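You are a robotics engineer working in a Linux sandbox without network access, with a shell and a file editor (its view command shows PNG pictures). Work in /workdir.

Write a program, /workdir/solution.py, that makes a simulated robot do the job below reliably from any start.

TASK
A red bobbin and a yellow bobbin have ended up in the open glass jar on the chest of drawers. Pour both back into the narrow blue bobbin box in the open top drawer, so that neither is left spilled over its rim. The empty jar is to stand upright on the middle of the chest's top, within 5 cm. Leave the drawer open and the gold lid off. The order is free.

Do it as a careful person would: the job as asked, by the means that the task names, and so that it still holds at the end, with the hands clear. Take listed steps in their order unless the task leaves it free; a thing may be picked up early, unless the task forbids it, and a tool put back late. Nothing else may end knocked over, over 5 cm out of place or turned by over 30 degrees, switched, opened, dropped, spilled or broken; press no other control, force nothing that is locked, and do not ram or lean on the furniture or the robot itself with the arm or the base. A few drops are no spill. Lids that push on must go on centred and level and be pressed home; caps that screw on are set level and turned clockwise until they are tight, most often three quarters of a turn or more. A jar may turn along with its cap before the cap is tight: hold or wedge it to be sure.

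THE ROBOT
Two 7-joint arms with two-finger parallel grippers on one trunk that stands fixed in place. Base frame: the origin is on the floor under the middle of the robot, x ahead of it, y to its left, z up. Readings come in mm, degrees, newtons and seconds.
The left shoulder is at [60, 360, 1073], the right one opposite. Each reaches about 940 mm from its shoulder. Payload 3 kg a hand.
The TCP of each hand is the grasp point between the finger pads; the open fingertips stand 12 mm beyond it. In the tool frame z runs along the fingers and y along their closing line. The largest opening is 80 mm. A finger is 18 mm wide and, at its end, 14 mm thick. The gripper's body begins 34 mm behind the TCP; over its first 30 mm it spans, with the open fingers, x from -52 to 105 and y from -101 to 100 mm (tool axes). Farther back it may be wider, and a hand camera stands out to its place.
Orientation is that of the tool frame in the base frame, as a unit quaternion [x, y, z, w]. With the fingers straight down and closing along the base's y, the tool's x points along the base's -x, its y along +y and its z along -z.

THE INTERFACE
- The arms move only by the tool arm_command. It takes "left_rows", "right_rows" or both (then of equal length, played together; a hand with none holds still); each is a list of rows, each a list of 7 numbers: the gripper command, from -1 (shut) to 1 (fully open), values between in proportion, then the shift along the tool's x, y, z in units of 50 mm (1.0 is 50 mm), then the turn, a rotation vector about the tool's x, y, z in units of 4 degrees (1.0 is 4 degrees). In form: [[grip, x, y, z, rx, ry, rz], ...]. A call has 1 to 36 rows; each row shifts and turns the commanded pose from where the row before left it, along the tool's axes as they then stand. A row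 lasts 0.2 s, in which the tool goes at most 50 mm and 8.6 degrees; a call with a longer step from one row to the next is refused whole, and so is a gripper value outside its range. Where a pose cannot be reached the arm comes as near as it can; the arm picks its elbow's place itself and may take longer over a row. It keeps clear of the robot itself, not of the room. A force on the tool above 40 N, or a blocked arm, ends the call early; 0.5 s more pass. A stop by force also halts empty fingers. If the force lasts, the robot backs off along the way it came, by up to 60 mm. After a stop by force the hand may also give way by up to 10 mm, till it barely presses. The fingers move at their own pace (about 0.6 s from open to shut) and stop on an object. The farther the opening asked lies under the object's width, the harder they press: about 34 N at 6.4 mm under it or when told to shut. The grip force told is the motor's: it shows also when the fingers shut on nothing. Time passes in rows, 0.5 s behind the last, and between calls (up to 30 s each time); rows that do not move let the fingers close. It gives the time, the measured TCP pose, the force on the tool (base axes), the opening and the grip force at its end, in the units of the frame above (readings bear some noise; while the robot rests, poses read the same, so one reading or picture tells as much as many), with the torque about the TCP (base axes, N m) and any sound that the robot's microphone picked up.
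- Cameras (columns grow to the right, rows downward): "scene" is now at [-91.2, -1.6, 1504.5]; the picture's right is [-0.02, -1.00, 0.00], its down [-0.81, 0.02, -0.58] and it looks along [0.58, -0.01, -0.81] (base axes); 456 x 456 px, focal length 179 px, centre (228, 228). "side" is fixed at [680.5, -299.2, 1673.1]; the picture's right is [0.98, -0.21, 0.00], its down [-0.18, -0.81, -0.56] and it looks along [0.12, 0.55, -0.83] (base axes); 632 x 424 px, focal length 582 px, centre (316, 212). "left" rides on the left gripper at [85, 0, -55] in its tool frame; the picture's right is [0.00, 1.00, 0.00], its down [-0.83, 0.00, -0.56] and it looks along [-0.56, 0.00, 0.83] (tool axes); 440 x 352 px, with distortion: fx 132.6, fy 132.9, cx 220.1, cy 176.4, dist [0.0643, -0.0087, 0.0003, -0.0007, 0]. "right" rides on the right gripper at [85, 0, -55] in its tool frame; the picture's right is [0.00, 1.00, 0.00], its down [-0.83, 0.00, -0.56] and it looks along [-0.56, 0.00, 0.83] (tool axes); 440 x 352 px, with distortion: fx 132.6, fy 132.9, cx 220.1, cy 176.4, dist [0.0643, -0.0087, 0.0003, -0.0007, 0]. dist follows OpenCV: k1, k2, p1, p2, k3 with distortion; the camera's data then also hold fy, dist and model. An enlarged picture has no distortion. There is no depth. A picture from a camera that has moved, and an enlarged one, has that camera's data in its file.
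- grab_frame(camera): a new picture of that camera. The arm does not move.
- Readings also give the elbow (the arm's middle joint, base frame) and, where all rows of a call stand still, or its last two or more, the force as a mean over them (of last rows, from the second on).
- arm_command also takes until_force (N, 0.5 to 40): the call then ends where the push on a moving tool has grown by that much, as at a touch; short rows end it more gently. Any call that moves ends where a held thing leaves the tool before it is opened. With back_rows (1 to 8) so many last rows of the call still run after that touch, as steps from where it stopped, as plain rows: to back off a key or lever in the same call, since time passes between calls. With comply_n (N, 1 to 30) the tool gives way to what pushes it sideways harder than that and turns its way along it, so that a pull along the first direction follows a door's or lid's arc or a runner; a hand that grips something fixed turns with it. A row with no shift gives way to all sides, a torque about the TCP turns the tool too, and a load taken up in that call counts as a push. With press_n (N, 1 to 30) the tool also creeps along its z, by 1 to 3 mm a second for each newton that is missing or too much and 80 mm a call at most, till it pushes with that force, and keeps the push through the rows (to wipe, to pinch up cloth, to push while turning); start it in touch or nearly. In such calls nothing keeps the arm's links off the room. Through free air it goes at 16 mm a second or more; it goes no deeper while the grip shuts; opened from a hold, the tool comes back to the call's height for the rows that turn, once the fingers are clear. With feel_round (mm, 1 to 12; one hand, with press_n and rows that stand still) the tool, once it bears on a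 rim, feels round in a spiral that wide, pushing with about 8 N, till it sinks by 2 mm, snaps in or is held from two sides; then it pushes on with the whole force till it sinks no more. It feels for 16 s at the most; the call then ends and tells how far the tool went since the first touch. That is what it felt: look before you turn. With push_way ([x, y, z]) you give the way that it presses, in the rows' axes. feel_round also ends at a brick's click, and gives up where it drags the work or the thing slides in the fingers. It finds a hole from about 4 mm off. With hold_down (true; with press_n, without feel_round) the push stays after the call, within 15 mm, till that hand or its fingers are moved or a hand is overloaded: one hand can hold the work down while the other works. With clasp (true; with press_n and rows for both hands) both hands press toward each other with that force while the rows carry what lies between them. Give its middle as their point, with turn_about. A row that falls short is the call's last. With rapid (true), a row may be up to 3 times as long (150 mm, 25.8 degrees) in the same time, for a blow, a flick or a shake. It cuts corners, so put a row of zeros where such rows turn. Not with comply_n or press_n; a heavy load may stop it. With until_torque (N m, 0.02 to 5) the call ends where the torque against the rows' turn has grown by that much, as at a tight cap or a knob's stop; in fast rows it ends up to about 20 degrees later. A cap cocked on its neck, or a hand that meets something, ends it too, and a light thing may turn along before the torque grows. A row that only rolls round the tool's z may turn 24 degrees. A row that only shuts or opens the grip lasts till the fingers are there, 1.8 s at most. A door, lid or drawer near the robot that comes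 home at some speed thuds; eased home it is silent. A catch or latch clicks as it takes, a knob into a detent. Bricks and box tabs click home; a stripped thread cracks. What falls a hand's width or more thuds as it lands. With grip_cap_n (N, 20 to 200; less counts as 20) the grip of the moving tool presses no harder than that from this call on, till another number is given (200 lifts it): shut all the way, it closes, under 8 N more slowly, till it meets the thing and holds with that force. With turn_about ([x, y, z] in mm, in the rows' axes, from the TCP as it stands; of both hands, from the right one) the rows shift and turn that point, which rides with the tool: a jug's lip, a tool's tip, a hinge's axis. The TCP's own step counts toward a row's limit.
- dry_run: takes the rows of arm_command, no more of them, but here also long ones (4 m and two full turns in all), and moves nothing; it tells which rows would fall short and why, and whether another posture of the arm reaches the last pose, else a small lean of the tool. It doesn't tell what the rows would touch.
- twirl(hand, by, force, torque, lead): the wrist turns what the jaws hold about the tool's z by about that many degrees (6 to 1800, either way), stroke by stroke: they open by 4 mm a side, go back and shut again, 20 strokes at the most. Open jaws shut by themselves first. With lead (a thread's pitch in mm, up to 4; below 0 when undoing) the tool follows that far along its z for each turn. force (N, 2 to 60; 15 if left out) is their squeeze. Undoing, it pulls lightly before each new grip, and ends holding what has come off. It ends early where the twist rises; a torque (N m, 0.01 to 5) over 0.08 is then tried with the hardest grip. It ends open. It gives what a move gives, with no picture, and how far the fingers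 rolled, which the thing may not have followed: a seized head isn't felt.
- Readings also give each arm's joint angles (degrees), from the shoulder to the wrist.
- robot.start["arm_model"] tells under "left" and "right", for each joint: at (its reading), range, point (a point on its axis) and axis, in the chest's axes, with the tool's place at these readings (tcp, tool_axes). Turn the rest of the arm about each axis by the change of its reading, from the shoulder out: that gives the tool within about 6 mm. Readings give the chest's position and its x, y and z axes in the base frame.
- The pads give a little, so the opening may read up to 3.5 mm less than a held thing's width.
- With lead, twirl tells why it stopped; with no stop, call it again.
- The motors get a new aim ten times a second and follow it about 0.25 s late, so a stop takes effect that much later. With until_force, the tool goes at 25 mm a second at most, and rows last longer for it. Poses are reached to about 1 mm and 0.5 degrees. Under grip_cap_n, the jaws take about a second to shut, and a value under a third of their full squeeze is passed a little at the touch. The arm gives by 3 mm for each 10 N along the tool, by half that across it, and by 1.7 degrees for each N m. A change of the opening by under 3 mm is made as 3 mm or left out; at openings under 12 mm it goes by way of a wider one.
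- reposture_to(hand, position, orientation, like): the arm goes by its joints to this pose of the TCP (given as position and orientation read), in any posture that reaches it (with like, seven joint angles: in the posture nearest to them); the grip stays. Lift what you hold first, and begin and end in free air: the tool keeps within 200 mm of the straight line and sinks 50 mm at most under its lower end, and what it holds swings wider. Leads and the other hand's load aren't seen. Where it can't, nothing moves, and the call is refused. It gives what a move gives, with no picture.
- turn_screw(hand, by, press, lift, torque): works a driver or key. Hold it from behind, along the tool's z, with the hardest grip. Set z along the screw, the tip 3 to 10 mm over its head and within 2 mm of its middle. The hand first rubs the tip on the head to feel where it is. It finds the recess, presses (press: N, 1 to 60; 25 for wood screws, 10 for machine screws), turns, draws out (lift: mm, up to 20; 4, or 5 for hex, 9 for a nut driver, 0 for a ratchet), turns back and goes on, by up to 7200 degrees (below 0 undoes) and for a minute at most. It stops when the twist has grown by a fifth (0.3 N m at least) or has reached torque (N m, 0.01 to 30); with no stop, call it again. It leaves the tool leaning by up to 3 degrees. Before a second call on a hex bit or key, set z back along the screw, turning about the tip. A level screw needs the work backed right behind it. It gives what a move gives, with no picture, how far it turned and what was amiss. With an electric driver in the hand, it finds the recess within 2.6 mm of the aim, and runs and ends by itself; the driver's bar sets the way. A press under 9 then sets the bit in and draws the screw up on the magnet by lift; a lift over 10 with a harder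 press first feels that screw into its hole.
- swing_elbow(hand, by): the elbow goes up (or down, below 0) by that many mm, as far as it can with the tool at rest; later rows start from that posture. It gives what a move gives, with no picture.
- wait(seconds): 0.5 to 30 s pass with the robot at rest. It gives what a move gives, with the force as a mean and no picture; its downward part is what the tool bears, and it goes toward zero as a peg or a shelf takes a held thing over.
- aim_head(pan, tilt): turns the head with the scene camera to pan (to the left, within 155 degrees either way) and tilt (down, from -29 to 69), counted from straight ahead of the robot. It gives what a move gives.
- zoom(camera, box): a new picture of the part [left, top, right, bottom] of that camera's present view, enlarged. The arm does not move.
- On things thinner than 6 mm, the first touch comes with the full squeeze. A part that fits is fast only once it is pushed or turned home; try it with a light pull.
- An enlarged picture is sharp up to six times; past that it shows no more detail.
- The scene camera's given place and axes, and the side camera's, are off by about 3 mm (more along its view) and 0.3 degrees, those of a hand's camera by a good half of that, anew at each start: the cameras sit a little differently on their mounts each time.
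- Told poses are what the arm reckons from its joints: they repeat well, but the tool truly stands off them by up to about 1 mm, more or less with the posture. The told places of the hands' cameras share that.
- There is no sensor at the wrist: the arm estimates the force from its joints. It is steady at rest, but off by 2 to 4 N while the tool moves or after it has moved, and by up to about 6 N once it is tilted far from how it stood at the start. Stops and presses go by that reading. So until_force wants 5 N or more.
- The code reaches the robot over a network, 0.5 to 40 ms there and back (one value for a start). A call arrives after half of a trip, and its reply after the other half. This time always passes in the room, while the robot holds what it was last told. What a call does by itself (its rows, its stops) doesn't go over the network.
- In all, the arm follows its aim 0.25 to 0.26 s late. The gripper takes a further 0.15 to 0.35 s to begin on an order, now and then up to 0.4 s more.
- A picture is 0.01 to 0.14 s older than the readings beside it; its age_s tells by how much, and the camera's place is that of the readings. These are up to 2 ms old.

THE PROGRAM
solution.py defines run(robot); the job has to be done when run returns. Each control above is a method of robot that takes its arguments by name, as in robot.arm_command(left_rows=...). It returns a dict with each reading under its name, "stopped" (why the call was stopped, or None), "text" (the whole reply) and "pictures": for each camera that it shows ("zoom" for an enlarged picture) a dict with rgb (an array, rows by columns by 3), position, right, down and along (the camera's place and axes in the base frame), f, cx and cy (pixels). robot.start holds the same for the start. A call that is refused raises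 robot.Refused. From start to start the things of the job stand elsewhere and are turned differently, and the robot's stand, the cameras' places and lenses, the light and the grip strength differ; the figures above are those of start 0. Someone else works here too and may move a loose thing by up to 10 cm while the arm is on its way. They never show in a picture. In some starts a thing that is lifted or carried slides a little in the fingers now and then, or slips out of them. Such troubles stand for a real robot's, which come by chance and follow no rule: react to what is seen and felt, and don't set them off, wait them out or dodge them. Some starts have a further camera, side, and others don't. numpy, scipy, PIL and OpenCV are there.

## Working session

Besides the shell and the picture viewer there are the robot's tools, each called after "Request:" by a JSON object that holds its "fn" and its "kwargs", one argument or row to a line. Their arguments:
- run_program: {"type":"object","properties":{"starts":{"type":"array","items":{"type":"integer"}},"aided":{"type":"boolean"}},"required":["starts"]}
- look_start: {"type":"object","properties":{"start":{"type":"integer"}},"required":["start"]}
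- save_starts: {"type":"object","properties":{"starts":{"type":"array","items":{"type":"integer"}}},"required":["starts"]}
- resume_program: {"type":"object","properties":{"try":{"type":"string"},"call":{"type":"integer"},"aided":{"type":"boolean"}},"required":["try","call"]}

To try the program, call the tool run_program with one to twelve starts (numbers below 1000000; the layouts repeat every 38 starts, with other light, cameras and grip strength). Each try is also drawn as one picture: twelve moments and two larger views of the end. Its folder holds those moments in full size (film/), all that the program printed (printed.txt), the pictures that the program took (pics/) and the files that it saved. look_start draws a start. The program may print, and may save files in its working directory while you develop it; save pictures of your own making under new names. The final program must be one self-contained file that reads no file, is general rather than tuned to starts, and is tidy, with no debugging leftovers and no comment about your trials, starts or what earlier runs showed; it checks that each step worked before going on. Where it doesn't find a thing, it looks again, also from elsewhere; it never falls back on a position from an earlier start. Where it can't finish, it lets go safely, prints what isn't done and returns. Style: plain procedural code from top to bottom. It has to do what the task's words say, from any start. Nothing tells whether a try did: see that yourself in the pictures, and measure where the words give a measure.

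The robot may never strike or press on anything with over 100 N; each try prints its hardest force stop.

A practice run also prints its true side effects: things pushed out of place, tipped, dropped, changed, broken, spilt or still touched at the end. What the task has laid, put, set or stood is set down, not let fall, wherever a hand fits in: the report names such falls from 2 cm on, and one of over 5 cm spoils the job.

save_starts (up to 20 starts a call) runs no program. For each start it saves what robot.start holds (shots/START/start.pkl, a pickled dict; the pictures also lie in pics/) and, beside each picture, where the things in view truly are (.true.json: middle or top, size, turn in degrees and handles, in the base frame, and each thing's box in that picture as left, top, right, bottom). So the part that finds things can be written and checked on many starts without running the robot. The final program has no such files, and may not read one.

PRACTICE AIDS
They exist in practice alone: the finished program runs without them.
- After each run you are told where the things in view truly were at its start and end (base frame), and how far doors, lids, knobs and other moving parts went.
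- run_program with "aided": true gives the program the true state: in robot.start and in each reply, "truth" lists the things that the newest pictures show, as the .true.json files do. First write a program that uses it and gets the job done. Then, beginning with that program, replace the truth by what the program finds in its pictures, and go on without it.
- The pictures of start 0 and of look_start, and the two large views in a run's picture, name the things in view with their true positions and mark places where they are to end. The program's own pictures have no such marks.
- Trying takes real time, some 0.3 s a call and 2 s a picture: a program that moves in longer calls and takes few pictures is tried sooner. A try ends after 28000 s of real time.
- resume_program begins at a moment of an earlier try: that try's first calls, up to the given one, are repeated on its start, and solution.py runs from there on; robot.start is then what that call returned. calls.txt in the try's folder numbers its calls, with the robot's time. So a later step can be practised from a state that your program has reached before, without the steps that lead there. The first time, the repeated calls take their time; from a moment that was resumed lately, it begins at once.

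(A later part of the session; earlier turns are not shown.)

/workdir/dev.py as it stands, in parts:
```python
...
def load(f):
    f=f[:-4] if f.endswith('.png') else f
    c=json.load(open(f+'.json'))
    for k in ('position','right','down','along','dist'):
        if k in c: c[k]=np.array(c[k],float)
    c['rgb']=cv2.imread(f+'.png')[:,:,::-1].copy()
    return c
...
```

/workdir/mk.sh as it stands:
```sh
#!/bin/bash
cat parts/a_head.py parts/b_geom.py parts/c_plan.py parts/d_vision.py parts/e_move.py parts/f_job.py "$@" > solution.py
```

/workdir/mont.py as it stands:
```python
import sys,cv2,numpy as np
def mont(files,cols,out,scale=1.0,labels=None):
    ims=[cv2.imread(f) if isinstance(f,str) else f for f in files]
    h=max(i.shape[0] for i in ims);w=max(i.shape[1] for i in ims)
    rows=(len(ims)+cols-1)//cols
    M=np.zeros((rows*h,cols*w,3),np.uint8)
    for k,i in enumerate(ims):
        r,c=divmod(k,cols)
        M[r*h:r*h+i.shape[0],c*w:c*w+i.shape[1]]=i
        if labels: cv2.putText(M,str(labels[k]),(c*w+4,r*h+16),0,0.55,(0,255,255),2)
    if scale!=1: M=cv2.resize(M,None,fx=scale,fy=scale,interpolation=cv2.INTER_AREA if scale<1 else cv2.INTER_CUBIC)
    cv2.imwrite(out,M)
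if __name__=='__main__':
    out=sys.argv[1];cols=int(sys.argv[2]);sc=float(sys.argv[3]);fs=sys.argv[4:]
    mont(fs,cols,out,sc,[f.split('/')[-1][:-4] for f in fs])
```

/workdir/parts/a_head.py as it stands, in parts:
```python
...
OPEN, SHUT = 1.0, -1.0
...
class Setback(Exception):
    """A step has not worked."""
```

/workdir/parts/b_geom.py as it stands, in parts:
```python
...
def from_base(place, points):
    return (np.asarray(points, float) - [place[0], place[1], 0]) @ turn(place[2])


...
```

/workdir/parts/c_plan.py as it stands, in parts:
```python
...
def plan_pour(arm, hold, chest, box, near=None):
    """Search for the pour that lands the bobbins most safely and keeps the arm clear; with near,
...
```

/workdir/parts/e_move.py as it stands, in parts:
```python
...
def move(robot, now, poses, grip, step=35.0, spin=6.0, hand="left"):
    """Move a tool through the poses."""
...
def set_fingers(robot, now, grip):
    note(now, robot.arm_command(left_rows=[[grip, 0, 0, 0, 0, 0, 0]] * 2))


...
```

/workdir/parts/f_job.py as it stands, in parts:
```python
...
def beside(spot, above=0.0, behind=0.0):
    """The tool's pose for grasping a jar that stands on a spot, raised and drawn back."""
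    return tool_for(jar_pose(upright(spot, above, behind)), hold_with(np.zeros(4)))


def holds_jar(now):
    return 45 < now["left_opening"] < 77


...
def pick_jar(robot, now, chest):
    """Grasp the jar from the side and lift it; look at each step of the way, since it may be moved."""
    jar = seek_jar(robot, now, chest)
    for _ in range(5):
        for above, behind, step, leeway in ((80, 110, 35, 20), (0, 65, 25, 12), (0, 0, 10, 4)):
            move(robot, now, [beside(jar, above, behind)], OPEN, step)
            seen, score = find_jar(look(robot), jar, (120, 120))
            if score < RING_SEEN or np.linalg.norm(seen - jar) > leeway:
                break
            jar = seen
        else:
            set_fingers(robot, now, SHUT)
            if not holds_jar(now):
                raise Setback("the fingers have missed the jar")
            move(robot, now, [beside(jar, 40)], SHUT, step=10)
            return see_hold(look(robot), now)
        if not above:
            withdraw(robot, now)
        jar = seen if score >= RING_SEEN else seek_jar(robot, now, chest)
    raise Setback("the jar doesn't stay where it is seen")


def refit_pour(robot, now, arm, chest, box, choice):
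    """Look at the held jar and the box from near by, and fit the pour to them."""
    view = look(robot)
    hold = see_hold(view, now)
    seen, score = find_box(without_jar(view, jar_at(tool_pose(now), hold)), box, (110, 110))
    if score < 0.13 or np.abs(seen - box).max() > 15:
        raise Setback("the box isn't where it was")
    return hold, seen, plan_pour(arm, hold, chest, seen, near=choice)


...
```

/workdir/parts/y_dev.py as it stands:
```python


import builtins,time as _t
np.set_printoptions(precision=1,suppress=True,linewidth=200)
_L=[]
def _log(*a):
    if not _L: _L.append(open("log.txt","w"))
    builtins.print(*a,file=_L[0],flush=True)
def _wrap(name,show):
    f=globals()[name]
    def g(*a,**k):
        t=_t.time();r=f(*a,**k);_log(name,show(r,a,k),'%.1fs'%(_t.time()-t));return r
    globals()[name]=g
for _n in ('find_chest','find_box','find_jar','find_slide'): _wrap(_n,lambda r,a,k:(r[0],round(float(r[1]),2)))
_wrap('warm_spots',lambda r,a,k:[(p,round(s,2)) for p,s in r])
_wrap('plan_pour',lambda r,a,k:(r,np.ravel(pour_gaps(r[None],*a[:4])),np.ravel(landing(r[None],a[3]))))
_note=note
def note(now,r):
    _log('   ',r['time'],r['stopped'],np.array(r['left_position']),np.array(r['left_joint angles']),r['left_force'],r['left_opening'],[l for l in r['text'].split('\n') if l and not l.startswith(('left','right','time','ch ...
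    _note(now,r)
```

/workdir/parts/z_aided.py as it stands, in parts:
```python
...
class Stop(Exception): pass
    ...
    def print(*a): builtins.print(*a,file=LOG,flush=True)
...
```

```bash
cd /workdir; for d in runs/014_start*; do echo $d; grep -E "find_box|find_jar|warm_spots" $d/log.txt | sed 's/array//g; s/ [0-9.]*s$//' | tr '\n' ' '; echo; done; ls runs/014_start53/pics | tail -5
```

```text
runs/014_start46
find_box (([505.9, 379. , -63.2]), 0.67) find_jar (([616.6, 146.4]), 0.54) find_jar (([617.4, 146.8]), 0.42) find_jar (([618.1, 146.8]), 0.45) find_jar (([617.8, 146.8]), 0.7) find_box (([504.5, 376.8, -62.3]), 0.6) find_box (([502.4, 378.2, -62.9]), 0.36) warm_spots [(([480.1, 351. , 697.1]), 0.11)] find_jar (([800.9, 273.5]), 0.26) find_box (([504.8, 378.4, -63.1]), 0.51) warm_spots [(([504.8, 385.1, 651. ]), 0.94), (([502. , 401.6, 651. ]), 0.56)] 
runs/014_start47
find_box (([536.8, 331.1,  62.5]), 0.67) find_jar (([715.5, 148.6]), 0.51) find_jar (([716.3, 148.2]), 0.44) find_jar (([715.1, 148.6]), 0.48) find_jar (([716.6, 149.3]), 0.69) find_box (([534.2, 333.2,  62.2]), 0.66) find_box (([534.8, 333.7,  61.7]), 0.4) warm_spots [(([547.6, 304.4, 707.7]), 0.1)] find_jar (([851.6, 264.2]), 0.31) find_box (([535.8, 332.4,  62.1]), 0.57) warm_spots [(([564.3, 364.8, 651. ]), 0.83), (([532.3, 336.5, 651. ]), 0.75)] 
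runs/014_start49
find_box (([464.3, 373.2, -62.9]), 0.69) find_jar (([698.6, 110.4]), 0.49) find_jar (([700.1, 111.5]), 0.41) find_jar (([702. , 113.8]), 0.42) find_jar (([697.5, 110.4]), 0.58) find_jar (([700.5, 111.9]), 0.39) find_jar (([702.3, 113.4]), 0.4) find_jar (([698.2, 111.2]), 0.6) find_jar (([700.8, 111.9]), 0.4) find_jar (([703.8, 114.5]), 0.41) find_jar (([700.5, 112.7]), 0.58) find_box (([466.1, 374.7, -63.7]), 0.65) find_box (([462.3, 381.9, -61.8]), 0.2) warm_spots [(([466.4, 359.1, 717.1]), 0.12)] find_jar (([800.4, 273. ]), 0.4) find_box (([464.3, 373.9, -63.8]), 0.47) warm_spots [(([476.6, 392.1, 651. ]), 0.88), (([457.9, 409.7, 651. ]), 0.81)] 
runs/014_start50
find_box (([462.7, 430.6,  64. ]), 0.69) find_jar (([617.5, 199.7]), 0.3) find_jar (([618.2, 199.3]), 0.42) find_jar (([619.3, 200.5]), 0.5) find_jar (([617.8, 199.3]), 0.7) find_box (([462.8, 430.4,  64.3]), 0.63) find_box (([462.3, 431. ,  64.1]), 0.39) warm_spots [(([478.7, 406. , 717.7]), 0.11)] find_jar (([799.8, 319.6]), 0.42) find_box (([462.1, 429.7,  64.1]), 0.55) warm_spots [(([461.3, 455.7, 651. ]), 0.83), (([441.2, 423.2, 651. ]), 0.8)] 
runs/014_start51
find_box (([500.1, 310.9,  60.4]), 0.69) find_jar (([751.9,  67.8]), 0.51) find_jar (([751.9,  68.5]), 0.41) find_jar (([752.3,  68.9]), 0.47) find_jar (([751.9,  68.9]), 0.68) find_box (([502.5, 309.2,  60.3]), 0.65) find_box (([501.6, 310.4,  60.5]), 0.36) warm_spots [(([498.5, 290.5, 697.6]), 0.11)] find_jar (([848.6, 270. ]), 0.43) find_box (([499.2, 311.4,  60.5]), 0.57) warm_spots [(([524.7, 336.1, 651. ]), 0.84), (([502.3, 353.4, 651. ]), 0.83)] 
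runs/014_start53
find_box (([493.9, 364.5, -88.8]), 0.67) find_jar (([702.5,  62.2]), 0.53) find_jar (([702.8,  63.7]), 0.41) find_jar (([703.6,  65.9]), 0.42) find_jar (([703.2,  64.8]), 0.65) find_box (([497.9, 363.1, -88.9]), 0.62) find_box (([497.7, 362.8, -88.5]), 0.4) warm_spots [(([474.3, 332.9, 713.9]), 0.1)] find_jar (([799.6, 272.6]), 0.35) find_box (([493.9, 362.6, -88.8]), 0.54) warm_spots [(([487.8, 371.5, 651. ]), 0.92), (([484.4, 388.4, 651. ]), 0.61)] 
runs/014_start54
find_box (([545. , 285.9,  41.5]), 0.66) find_jar (([719. , 149.5]), 0.48) find_jar (([719.3, 149.9]), 0.39) find_jar (([718.2, 149.5]), 0.42) find_jar (([719.7, 150.6]), 0.6) find_box (([542.4, 283. ,  41.9]), 0.65) find_box (([541.5, 282.7,  41.8]), 0.48) warm_spots [(([553.6, 251.4, 711. ]), 0.15)] find_jar (([847.6, 269.6]), 0.3) find_box (([543.8, 286.3,  41.9]), 0.62) warm_spots [(([560.3, 315.9, 651. ]), 0.87), (([533.9, 286.9, 651. ]), 0.81)] 
runs/014_start55
find_box (([525.2, 411.8, -87.2]), 0.65) find_jar (([685.3, 200.8]), 0.52) find_jar (([685.7, 201.1]), 0.38) find_jar (([685.3, 200.4]), 0.42) find_jar (([686. , 201.1]), 0.64) find_box (([516.9, 408.5, -86.6]), 0.61) find_box (([518.8, 407.2, -86.8]), 0.38) warm_spots [(([537.1, 376. , 712.3]), 0.1)] find_jar (([852.6, 316.2]), 0.3) find_box (([522.5, 411.3, -87.4]), 0.57) warm_spots [(([529.9, 446.7, 651. ]), 0.83), (([534. , 422.9, 651. ]), 0.79)] 
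runs/014_start56
find_box (([565.8, 352.1,  81.8]), 0.65) find_jar (([752.6,  93.7]), 0.5) find_jar (([752.6,  95.2]), 0.44) find_jar (([754.1,  95.9]), 0.48) find_jar (([752.6,  94.4]), 0.63) find_box (([567. , 352.2,  81.6]), 0.63) find_box (([568.3, 352.4,  81.9]), 0.39) warm_spots [(([537.6, 323.2, 707.9]), 0.09)] find_jar (([850.8, 269.9]), 0.42) find_box (([564.7, 351.1,  81.5]), 0.54) warm_spots [(([557. , 367.4, 651. ]), 0.86), (([563.7, 344.2, 651. ]), 0.78)] 
runs/014_start57
find_box (([559.5, 431. ,  29.7]), 0.61) find_jar (([720.2, 150.2]), 0.44) find_jar (([720.6, 149.8]), 0.39) find_jar (([719.9, 150.2]), 0.4) find_jar (([720.6, 150.2]), 0.67) find_box (([559.1, 431.8,  30.3]), 0.45) find_box (([559.8, 431.7,  29.4]), 0.41) warm_spots [(([536.3, 392.3, 734.7]), 0.15)] find_jar (([847.8, 270.1]), 0.33) find_box (([558.6, 431.4,  29.2]), 0.58) warm_spots [(([514.3, 420.4, 651. ]), 0.82), (([545. , 406.6, 651. ]), 0.75)] 
runs/014_start58
find_box (([629. , 333.4, -33.6]), 0.6) find_jar (([752.5,  68.1]), 0.48) find_jar (([752.9,  67.7]), 0.35) find_jar (([752.5,  68.1]), 0.39) find_jar (([753.6,  68.4]), 0.6) find_box (([626.1, 331.3, -34.5]), 0.6) find_box (([629. , 330.1, -34.5]), 0.39) warm_spots [(([566.1, 315.2, 705.9]), 0.13)] find_jar (([845.4, 262.4]), 0.3) find_box (([627.7, 333.1, -33.9]), 0.56) warm_spots [(([613.4, 362. , 651. ]), 0.82), (([630.2, 331.4, 651. ]), 0.8)] 
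runs/014_start82
find_box (([563.1, 286.3,   6.6]), 0.58) find_jar (([781.8, 151.1]), 0.22) find_jar (([780.3, 150.3]), 0.36) find_jar (([781.1, 150.7]), 0.41) find_jar (([780.7, 150. ]), 0.69) find_box (([563.1, 287.6,   8. ]), 0.29) find_box (([563.1, 288. ,   8.2]), 0.3) warm_spots [(([543.6, 267.8, 711.5]), 0.12)] find_jar (([850.8, 268.4]), 0.31) find_box (([562.1, 286.7,   7.1]), 0.52) warm_spots [(([520.7, 262.4, 651. ]), 0.91), (([517.3, 290.2, 651. ]), 0.83)] 
053_left.png
056_left.json
056_left.png
057_zoom.json
057_zoom.png
```

```bash
cd /workdir; ls runs/014_start49/pics/*.png | tr '\n' ' '; cat runs/014_start49/calls.txt | head -70
```

```text
runs/014_start49/pics/000_left.png runs/014_start49/pics/000_right.png runs/014_start49/pics/000_scene.png runs/014_start49/pics/000_side.png runs/014_start49/pics/003_left.png runs/014_start49/pics/006_left.png runs/014_start49/pics/007_zoom.png runs/014_start49/pics/009_left.png runs/014_start49/pics/011_left.png runs/014_start49/pics/013_left.png runs/014_start49/pics/018_left.png runs/014_start49/pics/020_left.png runs/014_start49/pics/023_left.png runs/014_start49/pics/027_left.png runs/014_start49/pics/030_left.png runs/014_start49/pics/032_left.png runs/014_start49/pics/036_left.png runs/014_start49/pics/045_left.png runs/014_start49/pics/048_left.png runs/014_start49/pics/057_left.png runs/014_start49/pics/066_left.png runs/014_start49/pics/068_left.png runs/014_start49/pics/074_left.png runs/014_start49/pics/077_left.png runs/014_start49/pics/078_zoom.png 1 2.3 s arm_command
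2 3.7 s reposture_to
3 3.7 s grab_frame
4 29.9 s reposture_to
5 29.9 s grab_frame
6 30.0 s zoom
7 31.0 s arm_command
8 31.0 s grab_frame
9 32.5 s arm_command
10 32.5 s grab_frame
11 34.5 s arm_command
12 34.5 s grab_frame
13 35.5 s arm_command
14 38.2 s arm_command
15 38.9 s arm_command
16 38.9 s grab_frame
17 40.3 s arm_command
18 40.4 s grab_frame
19 42.4 s arm_command
20 42.4 s grab_frame
21 43.4 s arm_command
22 46.1 s arm_command
23 47.0 s arm_command
24 47.0 s grab_frame
25 48.4 s arm_command
26 48.4 s grab_frame
27 50.4 s arm_command
28 50.4 s grab_frame
29 52.3 s arm_command
30 53.6 s arm_command
31 53.6 s grab_frame
32 58.5 s arm_command
33 59.8 s reposture_to
34 61.1 s reposture_to
35 62.4 s reposture_to
36 63.6 s reposture_to
37 65.7 s arm_command
38 65.7 s grab_frame
39 71.9 s arm_command
40 72.0 s grab_frame
41 76.7 s arm_command
42 82.2 s arm_command
43 84.4 s arm_command
44 86.7 s arm_command
45 88.8 s arm_command
46 92.0 s arm_command
47 92.1 s grab_frame
48 97.3 s arm_command
49 98.6 s reposture_to
50 99.8 s reposture_to
51 101.1 s reposture_to
52 102.2 s reposture_to
53 105.5 s arm_command
54 105.5 s grab_frame
55 108.1 s arm_command
56 108.1 s grab_frame
57 109.4 s arm_command
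58 111.4 s arm_command
59 112.5 s arm_command
60 115.3 s arm_command
61 115.3 s grab_frame
62 118.8 s reposture_to
63 118.9 s grab_frame
64 118.9 s zoom
```

View /workdir/runs/014_start53/pics/057_zoom.png

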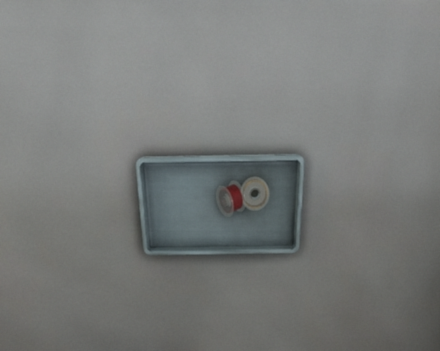

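```bash
cd /workdir; python3 mont.py v/m.png 2 1.5 runs/014_start49/pics/045_left.png runs/014_start49/pics/048_left.png runs/014_start82/pics/03[0-9]_left.png; ls runs/014_start82/pics/*left.png
```

```text
runs/014_start82/pics/000_left.png
runs/014_start82/pics/003_left.png
runs/014_start82/pics/006_left.png
runs/014_start82/pics/009_left.png
runs/014_start82/pics/011_left.png
runs/014_start82/pics/013_left.png
runs/014_start82/pics/017_left.png
runs/014_start82/pics/025_left.png
runs/014_start82/pics/028_left.png
runs/014_start82/pics/038_left.png
runs/014_start82/pics/046_left.png
runs/014_start82/pics/048_left.png
runs/014_start82/pics/054_left.png
runs/014_start82/pics/057_left.png
```

View /workdir/v/m.png

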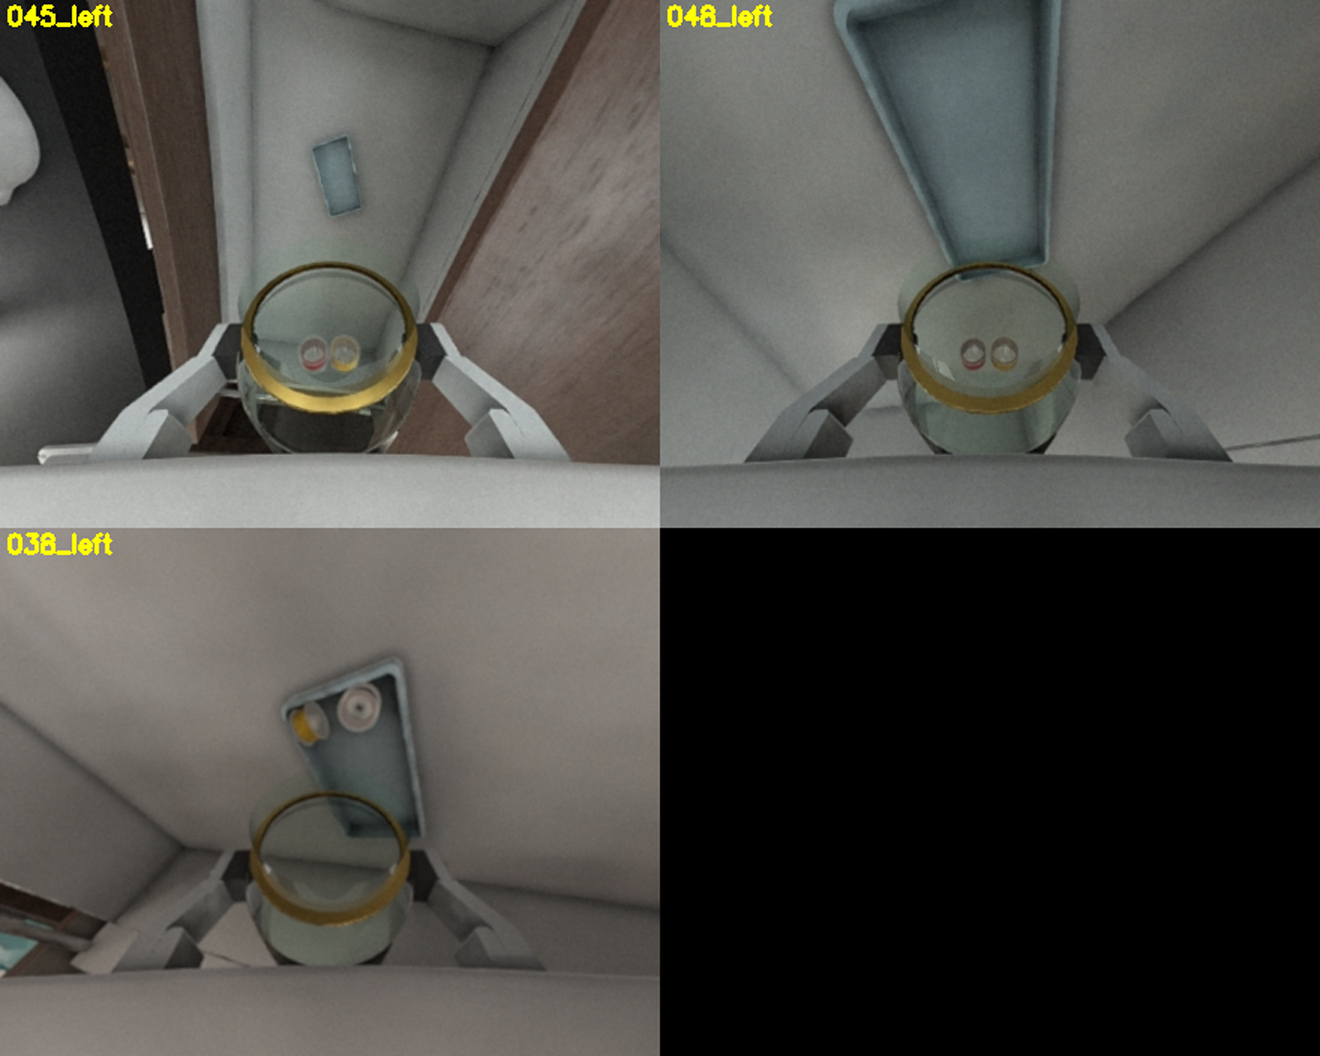

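```bash
cd /workdir; python3 - <<'E'
import json,glob,re,numpy as np
f=glob.glob('shots/0/pics/*.true.json')[0]
print(f); print(open(f).read()[:1500])
E
```

```text
shots/0/pics/000_side.true.json
{"time_s": 0.0, "things": [{"name": "button jar", "centre": [700.0, 108.0, 896.0], "size": [72.0, 72.0, 93.0], "yaw": -90.0, "tilt": 0, "foot_top_z": [850.0, 943.0], "box": [246, 250, 296, 315]}, {"name": "bobbin box", "top": [568.0, 292.0, 638.0], "size": [106.0, 54.0], "yaw": 93.0}, {"name": "cloth chest top", "top": [798.0, 270.0, 850.0], "size": [688.0, 408.0], "yaw": -90.0}, {"name": "thread bobbin", "centre": [700.0, 121.0, 860.0], "size": [20.0, 20.0, 12.0], "yaw": -90.0, "tilt": 0, "foot_top_z": [854.0, 865.0], "box": [264, 277, 278, 291]}, {"name": "bobbin box", "centre": [568.0, 292.0, 643.0], "size": [115.0, 62.0, 16.0], "yaw": 93.0, "tilt": 0, "foot_top_z": [635.0, 651.0], "box": [179, 245, 200, 301]}, {"name": "thread bobbin", "centre": [700.0, 95.0, 860.0], "size": [20.0, 20.0, 12.0], "yaw": -90.0, "tilt": 0, "foot_top_z": [854.0, 865.0], "box": [268, 292, 281, 307]}, {"name": "jar lid", "centre": [800.0, -12.0, 857.0], "size": [61.0, 61.0, 15.0], "yaw": -90.0, "tilt": 0, "foot_top_z": [850.0, 865.0], "box": [333, 331, 377, 375]}]}
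```

```bash
cd /workdir; python3 - <<'E'
import json,glob,re,numpy as np
def truth(n):
    d={}
    for f in glob.glob(f'shots/{n}/pics/*.true.json'):
        for t in json.load(open(f))['things']:
            if 'centre' in t: d[t['name']]=t['centre']+[t['yaw']]
    return d
for d in sorted(glob.glob('runs/01[0-4]_start*')):
    s=int(d.split('start')[1])
    try: L=open(d+'/log.txt').read()
    except: continue
    t=truth(s%38)
    j=re.findall(r'find_jar \(array\(\[([^\]]*)\]',L); b=re.findall(r'find_box \(array\(\[([^\]]*)\]',L)
    P=lambda s:np.array([float(x) for x in s.split(',')])
    if not j: continue
    print(d, np.round(P(j[0])-t['button jar'][:2]) if 'button jar' in t else None, np.round(P(b[0])[:2]-t['bobbin box'][:2]) if 'bobbin box' in t else None, np.round(P(b[-1])[:2]-t['bobbin box'][:2]) if 'bobbin box' in t else None, len(j))
E
```

```text
Traceback (most recent call last):
  File "<stdin>", line 12, in <module>
  File "<stdin>", line 6, in truth
KeyError: 'yaw'
```

```bash
cd /workdir; cat > t_cmp.py <<'E'
import json,glob,re,numpy as np,sys
def truth(n):
    d={}
    for f in glob.glob(f'shots/{n}/pics/*.true.json'):
        for t in json.load(open(f))['things']:
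            if 'centre' in t: d[t['name']]=t['centre']
    return d
for d in sorted(glob.glob(sys.argv[1])):
    s=int(d.split('start')[1])
    try: L=open(d+'/log.txt').read()
    except: continue
    t=truth(s%38)
    j=re.findall(r'find_jar \(array\(\[([^\]]*)\]',L); b=re.findall(r'find_box \(array\(\[([^\]]*)\]',L)
    P=lambda s:np.array([float(x) for x in s.split(',')])
    if not j: continue
    print(d, np.round(P(j[0])-t['button jar'][:2]) if 'button jar' in t else None, np.round(P(b[0])[:2]-t['bobbin box'][:2]) if 'bobbin box' in t else None, np.round(P(b[-1])[:2]-t['bobbin box'][:2]) if 'bobbin box' in t else None, len(j))
E
python3 t_cmp.py 'runs/01[0-4]_start*'
```

```text
runs/010_start23 [2. 2.] [ 1. -1.] [-0. -1.] 5
runs/011_start24 [0. 1.] [ 0. -1.] [ 0. -1.] 5
runs/011_start25 [-1.  2.] [3. 3.] [1. 1.] 5
runs/011_start26 [ 1. -1.] [3. 2.] [2. 2.] 5
runs/011_start27 [-1.  2.] [3. 2.] [3. 1.] 9
runs/011_start28 [-2. -1.] [2. 0.] [1. 0.] 5
runs/011_start29 [-0.  1.] [ 2. -1.] [ 2. -2.] 5
runs/011_start30 [1. 1.] [ 0. -0.] [-0. -1.] 5
runs/011_start31 [-1.  0.] [-1. -1.] [-1. -1.] 9
runs/011_start32 [-3. -0.] [4. 3.] [-2.  2.] 13
runs/011_start33 [-0.  0.] [-0. -1.] [-1. -1.] 5
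runs/011_start34 [ 1. -0.] [ 3. -3.] [ 2. -2.] 5
runs/011_start35 [3. 0.] [-2.  0.] [-3. -1.] 5
runs/012_start36 [ 0. -2.] [ 4. -0.] [1. 1.] 5
runs/012_start37 [-0.  1.] [-2. -0.] [-2. -0.] 5
runs/012_start38 [2. 1.] [-1. -1.] [-1.  1.] 5
runs/012_start39 [0. 2.] [ 4. -2.] [ 2. -1.] 5
runs/012_start40 [3. 4.] [ 3. -1.] [ 2. -1.] 5
runs/012_start41 [1. 1.] [ 2. -2.] [ 2. -2.] 5
runs/012_start42 [-2.  2.] [-2.  1.] [-2. -0.] 5
runs/012_start43 [4. 2.] [ 0. -0.] [-1. -0.] 5
runs/012_start44 [ 0. -1.] [2. 0.] [ 2. -0.] 29
runs/012_start45 [1. 1.] [1. 1.] [-1.  1.] 5
runs/012_start48 [ 2. -1.] [1. 2.] [0. 4.] 5
runs/012_start52 [-1. -1.] [0. 1.] [-0.  1.] 5
runs/014_start46 [-1. -4.] [4. 2.] [3. 1.] 5
runs/014_start47 [-2. -1.] [ 2. -2.] [ 1. -1.] 5
runs/014_start49 [-1. -2.] [-3.  0.] [-3.  1.] 11
runs/014_start50 [-2. -0.] [-0.  1.] [-1. -0.] 5
runs/014_start51 [ 2. -1.] [0. 2.] [-1.  2.] 5
runs/014_start53 [ 2. -2.] [-2.  4.] [-2.  3.] 5
runs/014_start54 [ 1. -0.] [4. 1.] [3. 1.] 5
runs/014_start55 [1. 1.] [7. 1.] [4. 0.] 5
runs/014_start56 [ 3. -0.] [-0.  2.] [-1.  1.] 5
runs/014_start57 [1. 0.] [0. 0.] [-0.  0.] 5
runs/014_start58 [2. 2.] [3. 0.] [2. 0.] 5
runs/014_start82 [2. 1.] [ 2. -1.] [ 1. -0.] 5
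```

```bash
cd /workdir; python3 - <<'E'
p='parts/f_job.py'; s=open(p).read()
s=s.replace("(0, 65, 25, 12), (0, 0, 10, 4)):","(0, 65, 25, 12), (0, 0, 10, 10)):")
s=s.replace("""        else:
            set_fingers(robot, now, SHUT)
            if not holds_jar(now):""","""        else:
            move(robot, now, [beside(jar)], OPEN, step=5)
            set_fingers(robot, now, SHUT)
            if not holds_jar(now):""")
s=s.replace("""    if score < 0.13 or np.abs(seen - box).max() > 15:
        raise Setback("the box isn't where it was")
    return hold, seen, plan_pour(arm, hold, chest, seen, near=choice)
""","""    along, across, _ = np.abs(from_base(box, seen))
    # A faint find may lack both ends of the box: it confirms the place, but doesn't better it.
    plain = score > 0.28
    if score < 0.1 or max(across, abs(seen[2] - box[2])) > 15 or along > (15 if plain else 40):
        raise Setback("the box isn't where it was")
    box = seen if plain else box
    return hold, box, plan_pour(arm, hold, chest, box, near=choice)
""")
open(p,'w').write(s)
E
./mk.sh parts/y_dev.py; python3 -c "import solution"
```

```text
(no output)
```

Request:
{"fn": "run_program", "kwargs": {
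  "starts": [59,60,61,62,63,64,65,66,67,68,69,70]
}}

```text
start 59: the program ran to its end; ended at 103 s after 49 calls; force stops 0; side effects: none; picture: runs/015_start59/film.png
truly, at the start (base frame, mm): button jar middle [668.0, 150.0, 896.0], turned -90.0 degrees; bobbin box top [627.0, 335.0, 638.0], turned 52.0 degrees; cloth chest top top [848.0, 270.0, 850.0], turned -90.0 degrees; thread bobbin middle [668.0, 163.0, 860.0], turned -90.0 degrees; bobbin box middle [627.0, 335.0, 643.0], turned 52.0 degrees; thread bobbin middle [668.0, 137.0, 860.0], turned -90.0 degrees; jar lid middle [768.0, 30.0, 857.0], turned -90.0 degrees
truly, at the end (base frame, mm): button jar middle [849.0, 269.0, 896.0], turned -94.0 degrees; bobbin box top [627.0, 335.0, 638.0], turned 52.0 degrees; cloth chest top top [848.0, 270.0, 850.0], turned -90.0 degrees; thread bobbin middle [602.0, 300.0, 650.0], turned 60.0 degrees; bobbin box middle [627.0, 335.0, 643.0], turned 52.0 degrees; thread bobbin middle [664.0, 356.0, 650.0], turned -10.0 degrees; jar lid middle [768.0, 30.0, 857.0], turned -90.0 degrees; top cloth chest drawer middle [472.0, 270.0, 684.0], slid to 310.0 (shut 0.0, open 313.0)
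truly, parts that move: top cloth chest drawer slides from 0 (shut) to 313 (open) mm: 310 at the start, 310 to 310 on the way, 310 at the end; middle cloth chest drawer slides from 0 (shut) to 313 (open) mm: 0 at the start, 0 to 0 on the way, 0 at the end

start 60: the program ran to its end; ended at 101 s after 47 calls; force stops 0; side effects: none; picture: runs/015_start60/film.png
truly, at the start (base frame, mm): button jar middle [789.0, 150.0, 896.0], turned -90.0 degrees; bobbin box top [528.0, 363.0, 638.0], turned 43.0 degrees; cloth chest top top [848.0, 270.0, 850.0], turned -90.0 degrees; thread bobbin middle [789.0, 163.0, 860.0], turned -90.0 degrees; bobbin box middle [528.0, 363.0, 643.0], turned 43.0 degrees; thread bobbin middle [789.0, 137.0, 860.0], turned -90.0 degrees
truly, at the end (base frame, mm): button jar middle [853.0, 264.0, 896.0], turned -89.0 degrees; bobbin box top [528.0, 363.0, 638.0], turned 43.0 degrees; cloth chest top top [848.0, 270.0, 850.0], turned -90.0 degrees; thread bobbin middle [539.0, 363.0, 650.0], turned 172.0 degrees; bobbin box middle [528.0, 363.0, 643.0], turned 43.0 degrees; thread bobbin middle [534.0, 386.0, 645.0], turned -69.0 degrees; top cloth chest drawer middle [472.0, 270.0, 684.0], slid to 310.0 (shut 0.0, open 313.0)
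truly, parts that move: top cloth chest drawer slides from 0 (shut) to 313 (open) mm: 310 at the start, 310 to 310 on the way, 310 at the end; middle cloth chest drawer slides from 0 (shut) to 313 (open) mm: 0 at the start, 0 to 0 on the way, 0 at the end

start 61: the program ran to its end; ended at 105 s after 48 calls; force stops 0; side effects: none; picture: runs/015_start61/film.png
truly, at the start (base frame, mm): button jar middle [761.0, 150.0, 896.0], turned -90.0 degrees; bobbin box top [603.0, 405.0, 638.0], turned 87.0 degrees; cloth chest top top [898.0, 270.0, 850.0], turned -90.0 degrees; thread bobbin middle [761.0, 163.0, 860.0], turned -90.0 degrees; bobbin box middle [603.0, 405.0, 643.0], turned 87.0 degrees; thread bobbin middle [761.0, 137.0, 860.0], turned -90.0 degrees
truly, at the end (base frame, mm): button jar middle [898.0, 270.0, 896.0], turned -90.0 degrees; bobbin box top [603.0, 405.0, 638.0], turned 87.0 degrees; cloth chest top top [898.0, 270.0, 850.0], turned -90.0 degrees; thread bobbin middle [618.0, 410.0, 645.0], turned -54.0 degrees; bobbin box middle [603.0, 405.0, 643.0], turned 87.0 degrees; thread bobbin middle [595.0, 442.0, 650.0], turned -107.0 degrees; top cloth chest drawer middle [523.0, 270.0, 684.0], slid to 310.0 (shut 0.0, open 313.0)
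truly, parts that move: top cloth chest drawer slides from 0 (shut) to 313 (open) mm: 310 at the start, 310 to 310 on the way, 310 at the end; middle cloth chest drawer slides from 0 (shut) to 313 (open) mm: 0 at the start, 0 to 0 on the way, 0 at the end

start 62: the program ran to its end; ended at 106 s after 47 calls; force stops 0; side effects: none; picture: runs/015_start62/film.png
truly, at the start (base frame, mm): button jar middle [717.0, 150.0, 896.0], turned -90.0 degrees; bobbin box top [560.0, 419.0, 638.0], turned -96.0 degrees; cloth chest top top [848.0, 270.0, 850.0], turned -90.0 degrees; thread bobbin middle [717.0, 163.0, 860.0], turned -90.0 degrees; bobbin box middle [560.0, 419.0, 643.0], turned -96.0 degrees; thread bobbin middle [717.0, 137.0, 860.0], turned -90.0 degrees; jar lid middle [817.0, 30.0, 857.0], turned -90.0 degrees
truly, at the end (base frame, mm): button jar middle [852.0, 268.0, 896.0], turned -90.0 degrees; bobbin box top [560.0, 419.0, 638.0], turned -96.0 degrees; cloth chest top top [848.0, 270.0, 850.0], turned -90.0 degrees; thread bobbin middle [543.0, 426.0, 651.0], turned -31.0 degrees; bobbin box middle [560.0, 419.0, 643.0], turned -96.0 degrees; thread bobbin middle [545.0, 444.0, 645.0], turned -48.0 degrees; top cloth chest drawer middle [472.0, 270.0, 684.0], slid to 310.0 (shut 0.0, open 313.0)
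truly, parts that move: top cloth chest drawer slides from 0 (shut) to 313 (open) mm: 310 at the start, 310 to 310 on the way, 310 at the end; middle cloth chest drawer slides from 0 (shut) to 313 (open) mm: 0 at the start, 0 to 0 on the way, 0 at the end

start 63: the program ran to its end; ended at 109 s after 48 calls; force stops 0; side effects: none; picture: runs/015_start63/film.png
truly, at the start (base frame, mm): button jar middle [750.0, 71.0, 896.0], turned -90.0 degrees; bobbin box top [532.0, 389.0, 638.0], turned 158.0 degrees; cloth chest top top [848.0, 270.0, 850.0], turned -90.0 degrees; thread bobbin middle [750.0, 84.0, 860.0], turned -90.0 degrees; bobbin box middle [532.0, 389.0, 643.0], turned 158.0 degrees; thread bobbin middle [750.0, 58.0, 860.0], turned -90.0 degrees; jar lid middle [850.0, -49.0, 857.0], turned -90.0 degrees
truly, at the end (base frame, mm): button jar middle [847.0, 269.0, 896.0], turned -90.0 degrees; bobbin box top [532.0, 389.0, 638.0], turned 157.0 degrees; cloth chest top top [848.0, 270.0, 850.0], turned -90.0 degrees; thread bobbin middle [547.0, 401.0, 645.0], turned 25.0 degrees; bobbin box middle [532.0, 389.0, 643.0], turned 157.0 degrees; thread bobbin middle [519.0, 397.0, 645.0], turned -162.0 degrees; top cloth chest drawer middle [472.0, 270.0, 684.0], slid to 310.0 (shut 0.0, open 313.0)
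truly, parts that move: top cloth chest drawer slides from 0 (shut) to 313 (open) mm: 310 at the start, 310 to 310 on the way, 310 at the end; middle cloth chest drawer slides from 0 (shut) to 313 (open) mm: 0 at the start, 0 to 0 on the way, 0 at the end

start 64: the program ran to its end; ended at 105 s after 49 calls; force stops 0; side effects: none; picture: runs/015_start64/film.png
truly, at the start (base frame, mm): button jar middle [700.0, 134.0, 896.0], turned -90.0 degrees; bobbin box top [576.0, 344.0, 638.0], turned -104.0 degrees; cloth chest top top [798.0, 320.0, 850.0], turned -90.0 degrees; thread bobbin middle [700.0, 147.0, 860.0], turned -90.0 degrees; bobbin box middle [576.0, 344.0, 643.0], turned -104.0 degrees; thread bobbin middle [700.0, 121.0, 860.0], turned -90.0 degrees; jar lid middle [800.0, 14.0, 857.0], turned -90.0 degrees
truly, at the end (base frame, mm): button jar middle [798.0, 321.0, 896.0], turned -90.0 degrees; bobbin box top [576.0, 344.0, 638.0], turned -104.0 degrees; cloth chest top top [798.0, 320.0, 850.0], turned -90.0 degrees; thread bobbin middle [586.0, 349.0, 650.0], turned -27.0 degrees; bobbin box middle [576.0, 344.0, 643.0], turned -104.0 degrees; thread bobbin middle [569.0, 387.0, 645.0], turned 49.0 degrees; top cloth chest drawer middle [422.0, 320.0, 684.0], slid to 310.0 (shut 0.0, open 313.0); jar lid middle [800.0, 14.0, 857.0], turned -90.0 degrees
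truly, parts that move: top cloth chest drawer slides from 0 (shut) to 313 (open) mm: 310 at the start, 310 to 310 on the way, 310 at the end; middle cloth chest drawer slides from 0 (shut) to 313 (open) mm: 0 at the start, 0 to 0 on the way, 0 at the end

start 65: the program ran to its end; ended at 103 s after 47 calls; force stops 0; side effects: none; picture: runs/015_start65/film.png
truly, at the start (base frame, mm): button jar middle [800.0, 95.0, 896.0], turned -90.0 degrees; bobbin box top [548.0, 366.0, 638.0], turned -26.0 degrees; cloth chest top top [898.0, 270.0, 850.0], turned -90.0 degrees; thread bobbin middle [800.0, 108.0, 860.0], turned -90.0 degrees; bobbin box middle [548.0, 366.0, 643.0], turned -26.0 degrees; thread bobbin middle [800.0, 82.0, 860.0], turned -90.0 degrees
truly, at the end (base frame, mm): button jar middle [895.0, 269.0, 896.0], turned -94.0 degrees; bobbin box top [548.0, 366.0, 638.0], turned -26.0 degrees; cloth chest top top [898.0, 270.0, 850.0], turned -90.0 degrees; thread bobbin middle [546.0, 373.0, 645.0], turned 57.0 degrees; bobbin box middle [548.0, 366.0, 643.0], turned -26.0 degrees; thread bobbin middle [512.0, 372.0, 650.0], turned 141.0 degrees; top cloth chest drawer middle [523.0, 270.0, 684.0], slid to 310.0 (shut 0.0, open 313.0)
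truly, parts that move: top cloth chest drawer slides from 0 (shut) to 313 (open) mm: 310 at the start, 310 to 310 on the way, 310 at the end; middle cloth chest drawer slides from 0 (shut) to 313 (open) mm: 0 at the start, 0 to 0 on the way, 0 at the end

start 66: the program ran to its end; ended at 102 s after 47 calls; force stops 0; side effects: none; picture: runs/015_start66/film.png
truly, at the start (base frame, mm): button jar middle [640.0, 200.0, 896.0], turned -90.0 degrees; bobbin box top [443.0, 470.0, 638.0], turned 25.0 degrees; cloth chest top top [798.0, 320.0, 850.0], turned -90.0 degrees; thread bobbin middle [640.0, 213.0, 860.0], turned -90.0 degrees; bobbin box middle [443.0, 470.0, 643.0], turned 25.0 degrees; thread bobbin middle [640.0, 187.0, 860.0], turned -90.0 degrees; jar lid middle [740.0, 80.0, 857.0], turned -90.0 degrees
truly, at the end (base frame, mm): button jar middle [769.0, 303.0, 896.0], turned -90.0 degrees; bobbin box top [443.0, 470.0, 638.0], turned 25.0 degrees; cloth chest top top [798.0, 320.0, 850.0], turned -90.0 degrees; thread bobbin middle [475.0, 504.0, 650.0], turned -99.0 degrees; bobbin box middle [443.0, 470.0, 643.0], turned 25.0 degrees; thread bobbin middle [471.0, 481.0, 645.0], turned -86.0 degrees; top cloth chest drawer middle [423.0, 320.0, 684.0], slid to 310.0 (shut 0.0, open 313.0)
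truly, parts that move: top cloth chest drawer slides from 0 (shut) to 313 (open) mm: 310 at the start, 310 to 310 on the way, 310 at the end; middle cloth chest drawer slides from 0 (shut) to 313 (open) mm: 0 at the start, 0 to 0 on the way, 0 at the end

start 67: the program ran to its end; ended at 107 s after 46 calls; force stops 0; side effects: none; picture: runs/015_start67/film.png
truly, at the start (base frame, mm): button jar middle [700.0, 142.0, 896.0], turned -90.0 degrees; bobbin box top [508.0, 353.0, 638.0], turned -165.0 degrees; cloth chest top top [798.0, 320.0, 850.0], turned -90.0 degrees; thread bobbin middle [700.0, 155.0, 860.0], turned -90.0 degrees; bobbin box middle [508.0, 353.0, 643.0], turned -165.0 degrees; thread bobbin middle [700.0, 129.0, 860.0], turned -90.0 degrees; jar lid middle [800.0, 22.0, 857.0], turned -90.0 degrees
truly, at the end (base frame, mm): button jar middle [796.0, 323.0, 896.0], turned -90.0 degrees; bobbin box top [508.0, 353.0, 638.0], turned -165.0 degrees; cloth chest top top [798.0, 320.0, 850.0], turned -90.0 degrees; thread bobbin middle [503.0, 360.0, 645.0], turned 143.0 degrees; bobbin box middle [508.0, 353.0, 643.0], turned -165.0 degrees; thread bobbin middle [523.0, 370.0, 650.0], turned -52.0 degrees; top cloth chest drawer middle [423.0, 320.0, 684.0], slid to 310.0 (shut 0.0, open 313.0)
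truly, parts that move: top cloth chest drawer slides from 0 (shut) to 313 (open) mm: 310 at the start, 310 to 310 on the way, 310 at the end; middle cloth chest drawer slides from 0 (shut) to 313 (open) mm: 0 at the start, 0 to 0 on the way, 0 at the end

start 68: the program ran to its end; ended at 106 s after 49 calls; force stops 0; side effects: none; picture: runs/015_start68/film.png
truly, at the start (base frame, mm): button jar middle [740.0, 150.0, 896.0], turned -90.0 degrees; bobbin box top [504.0, 304.0, 638.0], turned -119.0 degrees; cloth chest top top [798.0, 270.0, 850.0], turned -90.0 degrees; thread bobbin middle [740.0, 163.0, 860.0], turned -90.0 degrees; bobbin box middle [504.0, 304.0, 643.0], turned -119.0 degrees; thread bobbin middle [740.0, 137.0, 860.0], turned -90.0 degrees; jar lid middle [840.0, 30.0, 857.0], turned -90.0 degrees
truly, at the end (base frame, mm): button jar middle [800.0, 268.0, 896.0], turned -93.0 degrees; bobbin box top [504.0, 304.0, 638.0], turned -119.0 degrees; cloth chest top top [798.0, 270.0, 850.0], turned -90.0 degrees; thread bobbin middle [493.0, 309.0, 645.0], turned -38.0 degrees; bobbin box middle [504.0, 304.0, 643.0], turned -119.0 degrees; thread bobbin middle [531.0, 337.0, 645.0], turned -95.0 degrees; top cloth chest drawer middle [422.0, 270.0, 684.0], slid to 310.0 (shut 0.0, open 313.0); jar lid middle [840.0, 30.0, 857.0], turned -90.0 degrees
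truly, parts that move: top cloth chest drawer slides from 0 (shut) to 313 (open) mm: 310 at the start, 310 to 310 on the way, 310 at the end; middle cloth chest drawer slides from 0 (shut) to 313 (open) mm: 0 at the start, 0 to 0 on the way, 0 at the end

start 69: the program ran to its end; ended at 103 s after 48 calls; force stops 0; side effects: none; picture: runs/015_start69/film.png
truly, at the start (base frame, mm): button jar middle [700.0, 150.0, 896.0], turned -90.0 degrees; bobbin box top [552.0, 303.0, 638.0], turned 126.0 degrees; cloth chest top top [848.0, 270.0, 850.0], turned -90.0 degrees; thread bobbin middle [700.0, 163.0, 860.0], turned -90.0 degrees; bobbin box middle [552.0, 303.0, 643.0], turned 126.0 degrees; thread bobbin middle [700.0, 137.0, 860.0], turned -90.0 degrees; jar lid middle [800.0, 30.0, 857.0], turned -90.0 degrees
truly, at the end (base frame, mm): button jar middle [853.0, 274.0, 896.0], turned -90.0 degrees; bobbin box top [552.0, 303.0, 638.0], turned 126.0 degrees; cloth chest top top [848.0, 270.0, 850.0], turned -90.0 degrees; thread bobbin middle [550.0, 319.0, 645.0], turned 50.0 degrees; bobbin box middle [552.0, 303.0, 643.0], turned 126.0 degrees; thread bobbin middle [535.0, 300.0, 649.0], turned -12.0 degrees; top cloth chest drawer middle [472.0, 270.0, 684.0], slid to 310.0 (shut 0.0, open 313.0); jar lid middle [800.0, 30.0, 857.0], turned -90.0 degrees
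truly, parts that move: top cloth chest drawer slides from 0 (shut) to 313 (open) mm: 310 at the start, 310 to 310 on the way, 310 at the end; middle cloth chest drawer slides from 0 (shut) to 313 (open) mm: 0 at the start, 0 to 0 on the way, 0 at the end

start 70: the program ran to its end; ended at 110 s after 47 calls; force stops 0; side effects: none; picture: runs/015_start70/film.png
truly, at the start (base frame, mm): button jar middle [701.0, 200.0, 896.0], turned -90.0 degrees; bobbin box top [622.0, 382.0, 638.0], turned -3.0 degrees; cloth chest top top [848.0, 320.0, 850.0], turned -90.0 degrees; thread bobbin middle [701.0, 213.0, 860.0], turned -90.0 degrees; bobbin box middle [622.0, 382.0, 643.0], turned -3.0 degrees; thread bobbin middle [701.0, 187.0, 860.0], turned -90.0 degrees; jar lid middle [801.0, 80.0, 857.0], turned -90.0 degrees
truly, at the end (base frame, mm): button jar middle [846.0, 324.0, 896.0], turned -90.0 degrees; bobbin box top [622.0, 382.0, 638.0], turned -3.0 degrees; cloth chest top top [848.0, 320.0, 850.0], turned -90.0 degrees; thread bobbin middle [586.0, 382.0, 645.0], turned -110.0 degrees; bobbin box middle [622.0, 382.0, 643.0], turned -3.0 degrees; thread bobbin middle [613.0, 400.0, 645.0], turned 167.0 degrees; jar lid middle [801.0, 80.0, 857.0], turned -90.0 degrees; top cloth chest drawer middle [472.0, 320.0, 684.0], slid to 310.0 (shut 0.0, open 313.0)
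truly, parts that move: top cloth chest drawer slides from 0 (shut) to 313 (open) mm: 310 at the start, 310 to 310 on the way, 310 at the end; middle cloth chest drawer slides from 0 (shut) to 313 (open) mm: 0 at the start, 0 to 0 on the way, 0 at the end
```

```bash
cd /workdir; tail -22 runs/015_start66/log.txt; cat runs/015_start*/printed.txt
```

```text
    68.2 None [409.6 440.1 720. ] [   6.1   46.7  -29.9  123.1   49.1   80.6 -185.9] [-0.9, 0.1, -1.5] 71.5 []
    70.3 None [409.  438.5 723.3] [   6.6   46.2  -30.4  123.6   49.1   80.7 -185.8] [0.1, 2.2, -3.0] 71.5 []
    72.6 None [414.9 447.1 755.4] [   2.    47.9  -30.3  117.2   45.3   94.4 -184. ] [-1.1, 0.4, -2.1] 71.5 []
    74.8 None [414.3 446.5 757.6] [   1.6   47.1  -29.8  117.7   44.9   94.  -183.7] [-0.4, 0.9, -0.4] 71.5 []
    77.9 None [435.6 427.6 726.1] [  27.8   32.8  -32.3  143.1   64.3   33.5 -184.7] [0.5, -1.1, -1.8] 71.5 []
find_slide (array([-1.3,  0. , -0.9, 13. ]), 0.77) 0.2s
warm_spots [(array([457.8, 442.3, 708.5]), 0.12)] 0.0s
    83.6 None [667.1 260.1 961.6] [  65.    33.1  -61.1  110.6   31.8   54.7 -132.2] [-1.3, -0.1, -2.6] 71.5 []
    84.9 None [667.6 259.8 961.5] [  47.1   22.6  -39.7  111.8   14.4   49.9 -121.1] [0.5, -0.2, -1.5] 71.5 []
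    86.2 None [667.5 260.5 961.6] [  28.8   18.9  -20.1  111.8    4.5   49.5 -114.7] [-0.4, -1.8, -1.5] 71.5 []
    87.5 None [667.6 260.2 961.7] [   9.6   17.8    0.4  111.8   -4.2   49.3 -108.9] [-0.8, -0.9, -1.4] 71.5 []
    89.8 None [664.8 256.9 986.2] [ 23.2  14.6  -7.2 116.2 -42.8  49.3 -75. ] [-1.0, -2.2, -2.5] 71.5 []
find_slide (array([-2.8, -0.4,  0.2, 16.5]), 0.75) 0.7s
    92.1 None [795.1 316.9 950.9] [  25.5   33.2  -20.9  103.1 -111.9   31.9  -37.5] [-1.7, -3.2, -2.3] 71.5 []
find_slide (array([-9. , -0.2,  8.2, 44.5]), 0.77) 0.7s
    94.0 None [794.3 318.4 927.1] [  9.8  33.2  -7.5 101.5 -62.5  21.  -90. ] [-1.5, 0.4, -2.3] 71.5 []
    97.0 None [795.3 318.2 921.8] [  9.8  33.9  -7.8 101.3 -63.3  20.2 -89.5] [-0.5, -2.0, 0.4] 80.0 []
    99.8 None [ 704.8  265.9 1002.1] [ 15.9  13.7  -6.3 119.3 -62.9  27.1 -87.5] [0.0, -2.5, -0.5] 80.0 []
find_jar (array([769. , 303.9]), 0.61) 0.2s
    102.3 None [ 472.7  472.2 1020.4] [-19.6 -17.    4.3 145.1   1.8  51.9 -16.6] [-1.0, 0.1, 0.2] 80.0 []
find_box (array([441.8, 470.3,  24.5]), 0.54) 0.0s
warm_spots [(array([474.4, 504.9, 651. ]), 0.97), (array([469.5, 481.9, 651. ]), 0.88)] 0.0s
```

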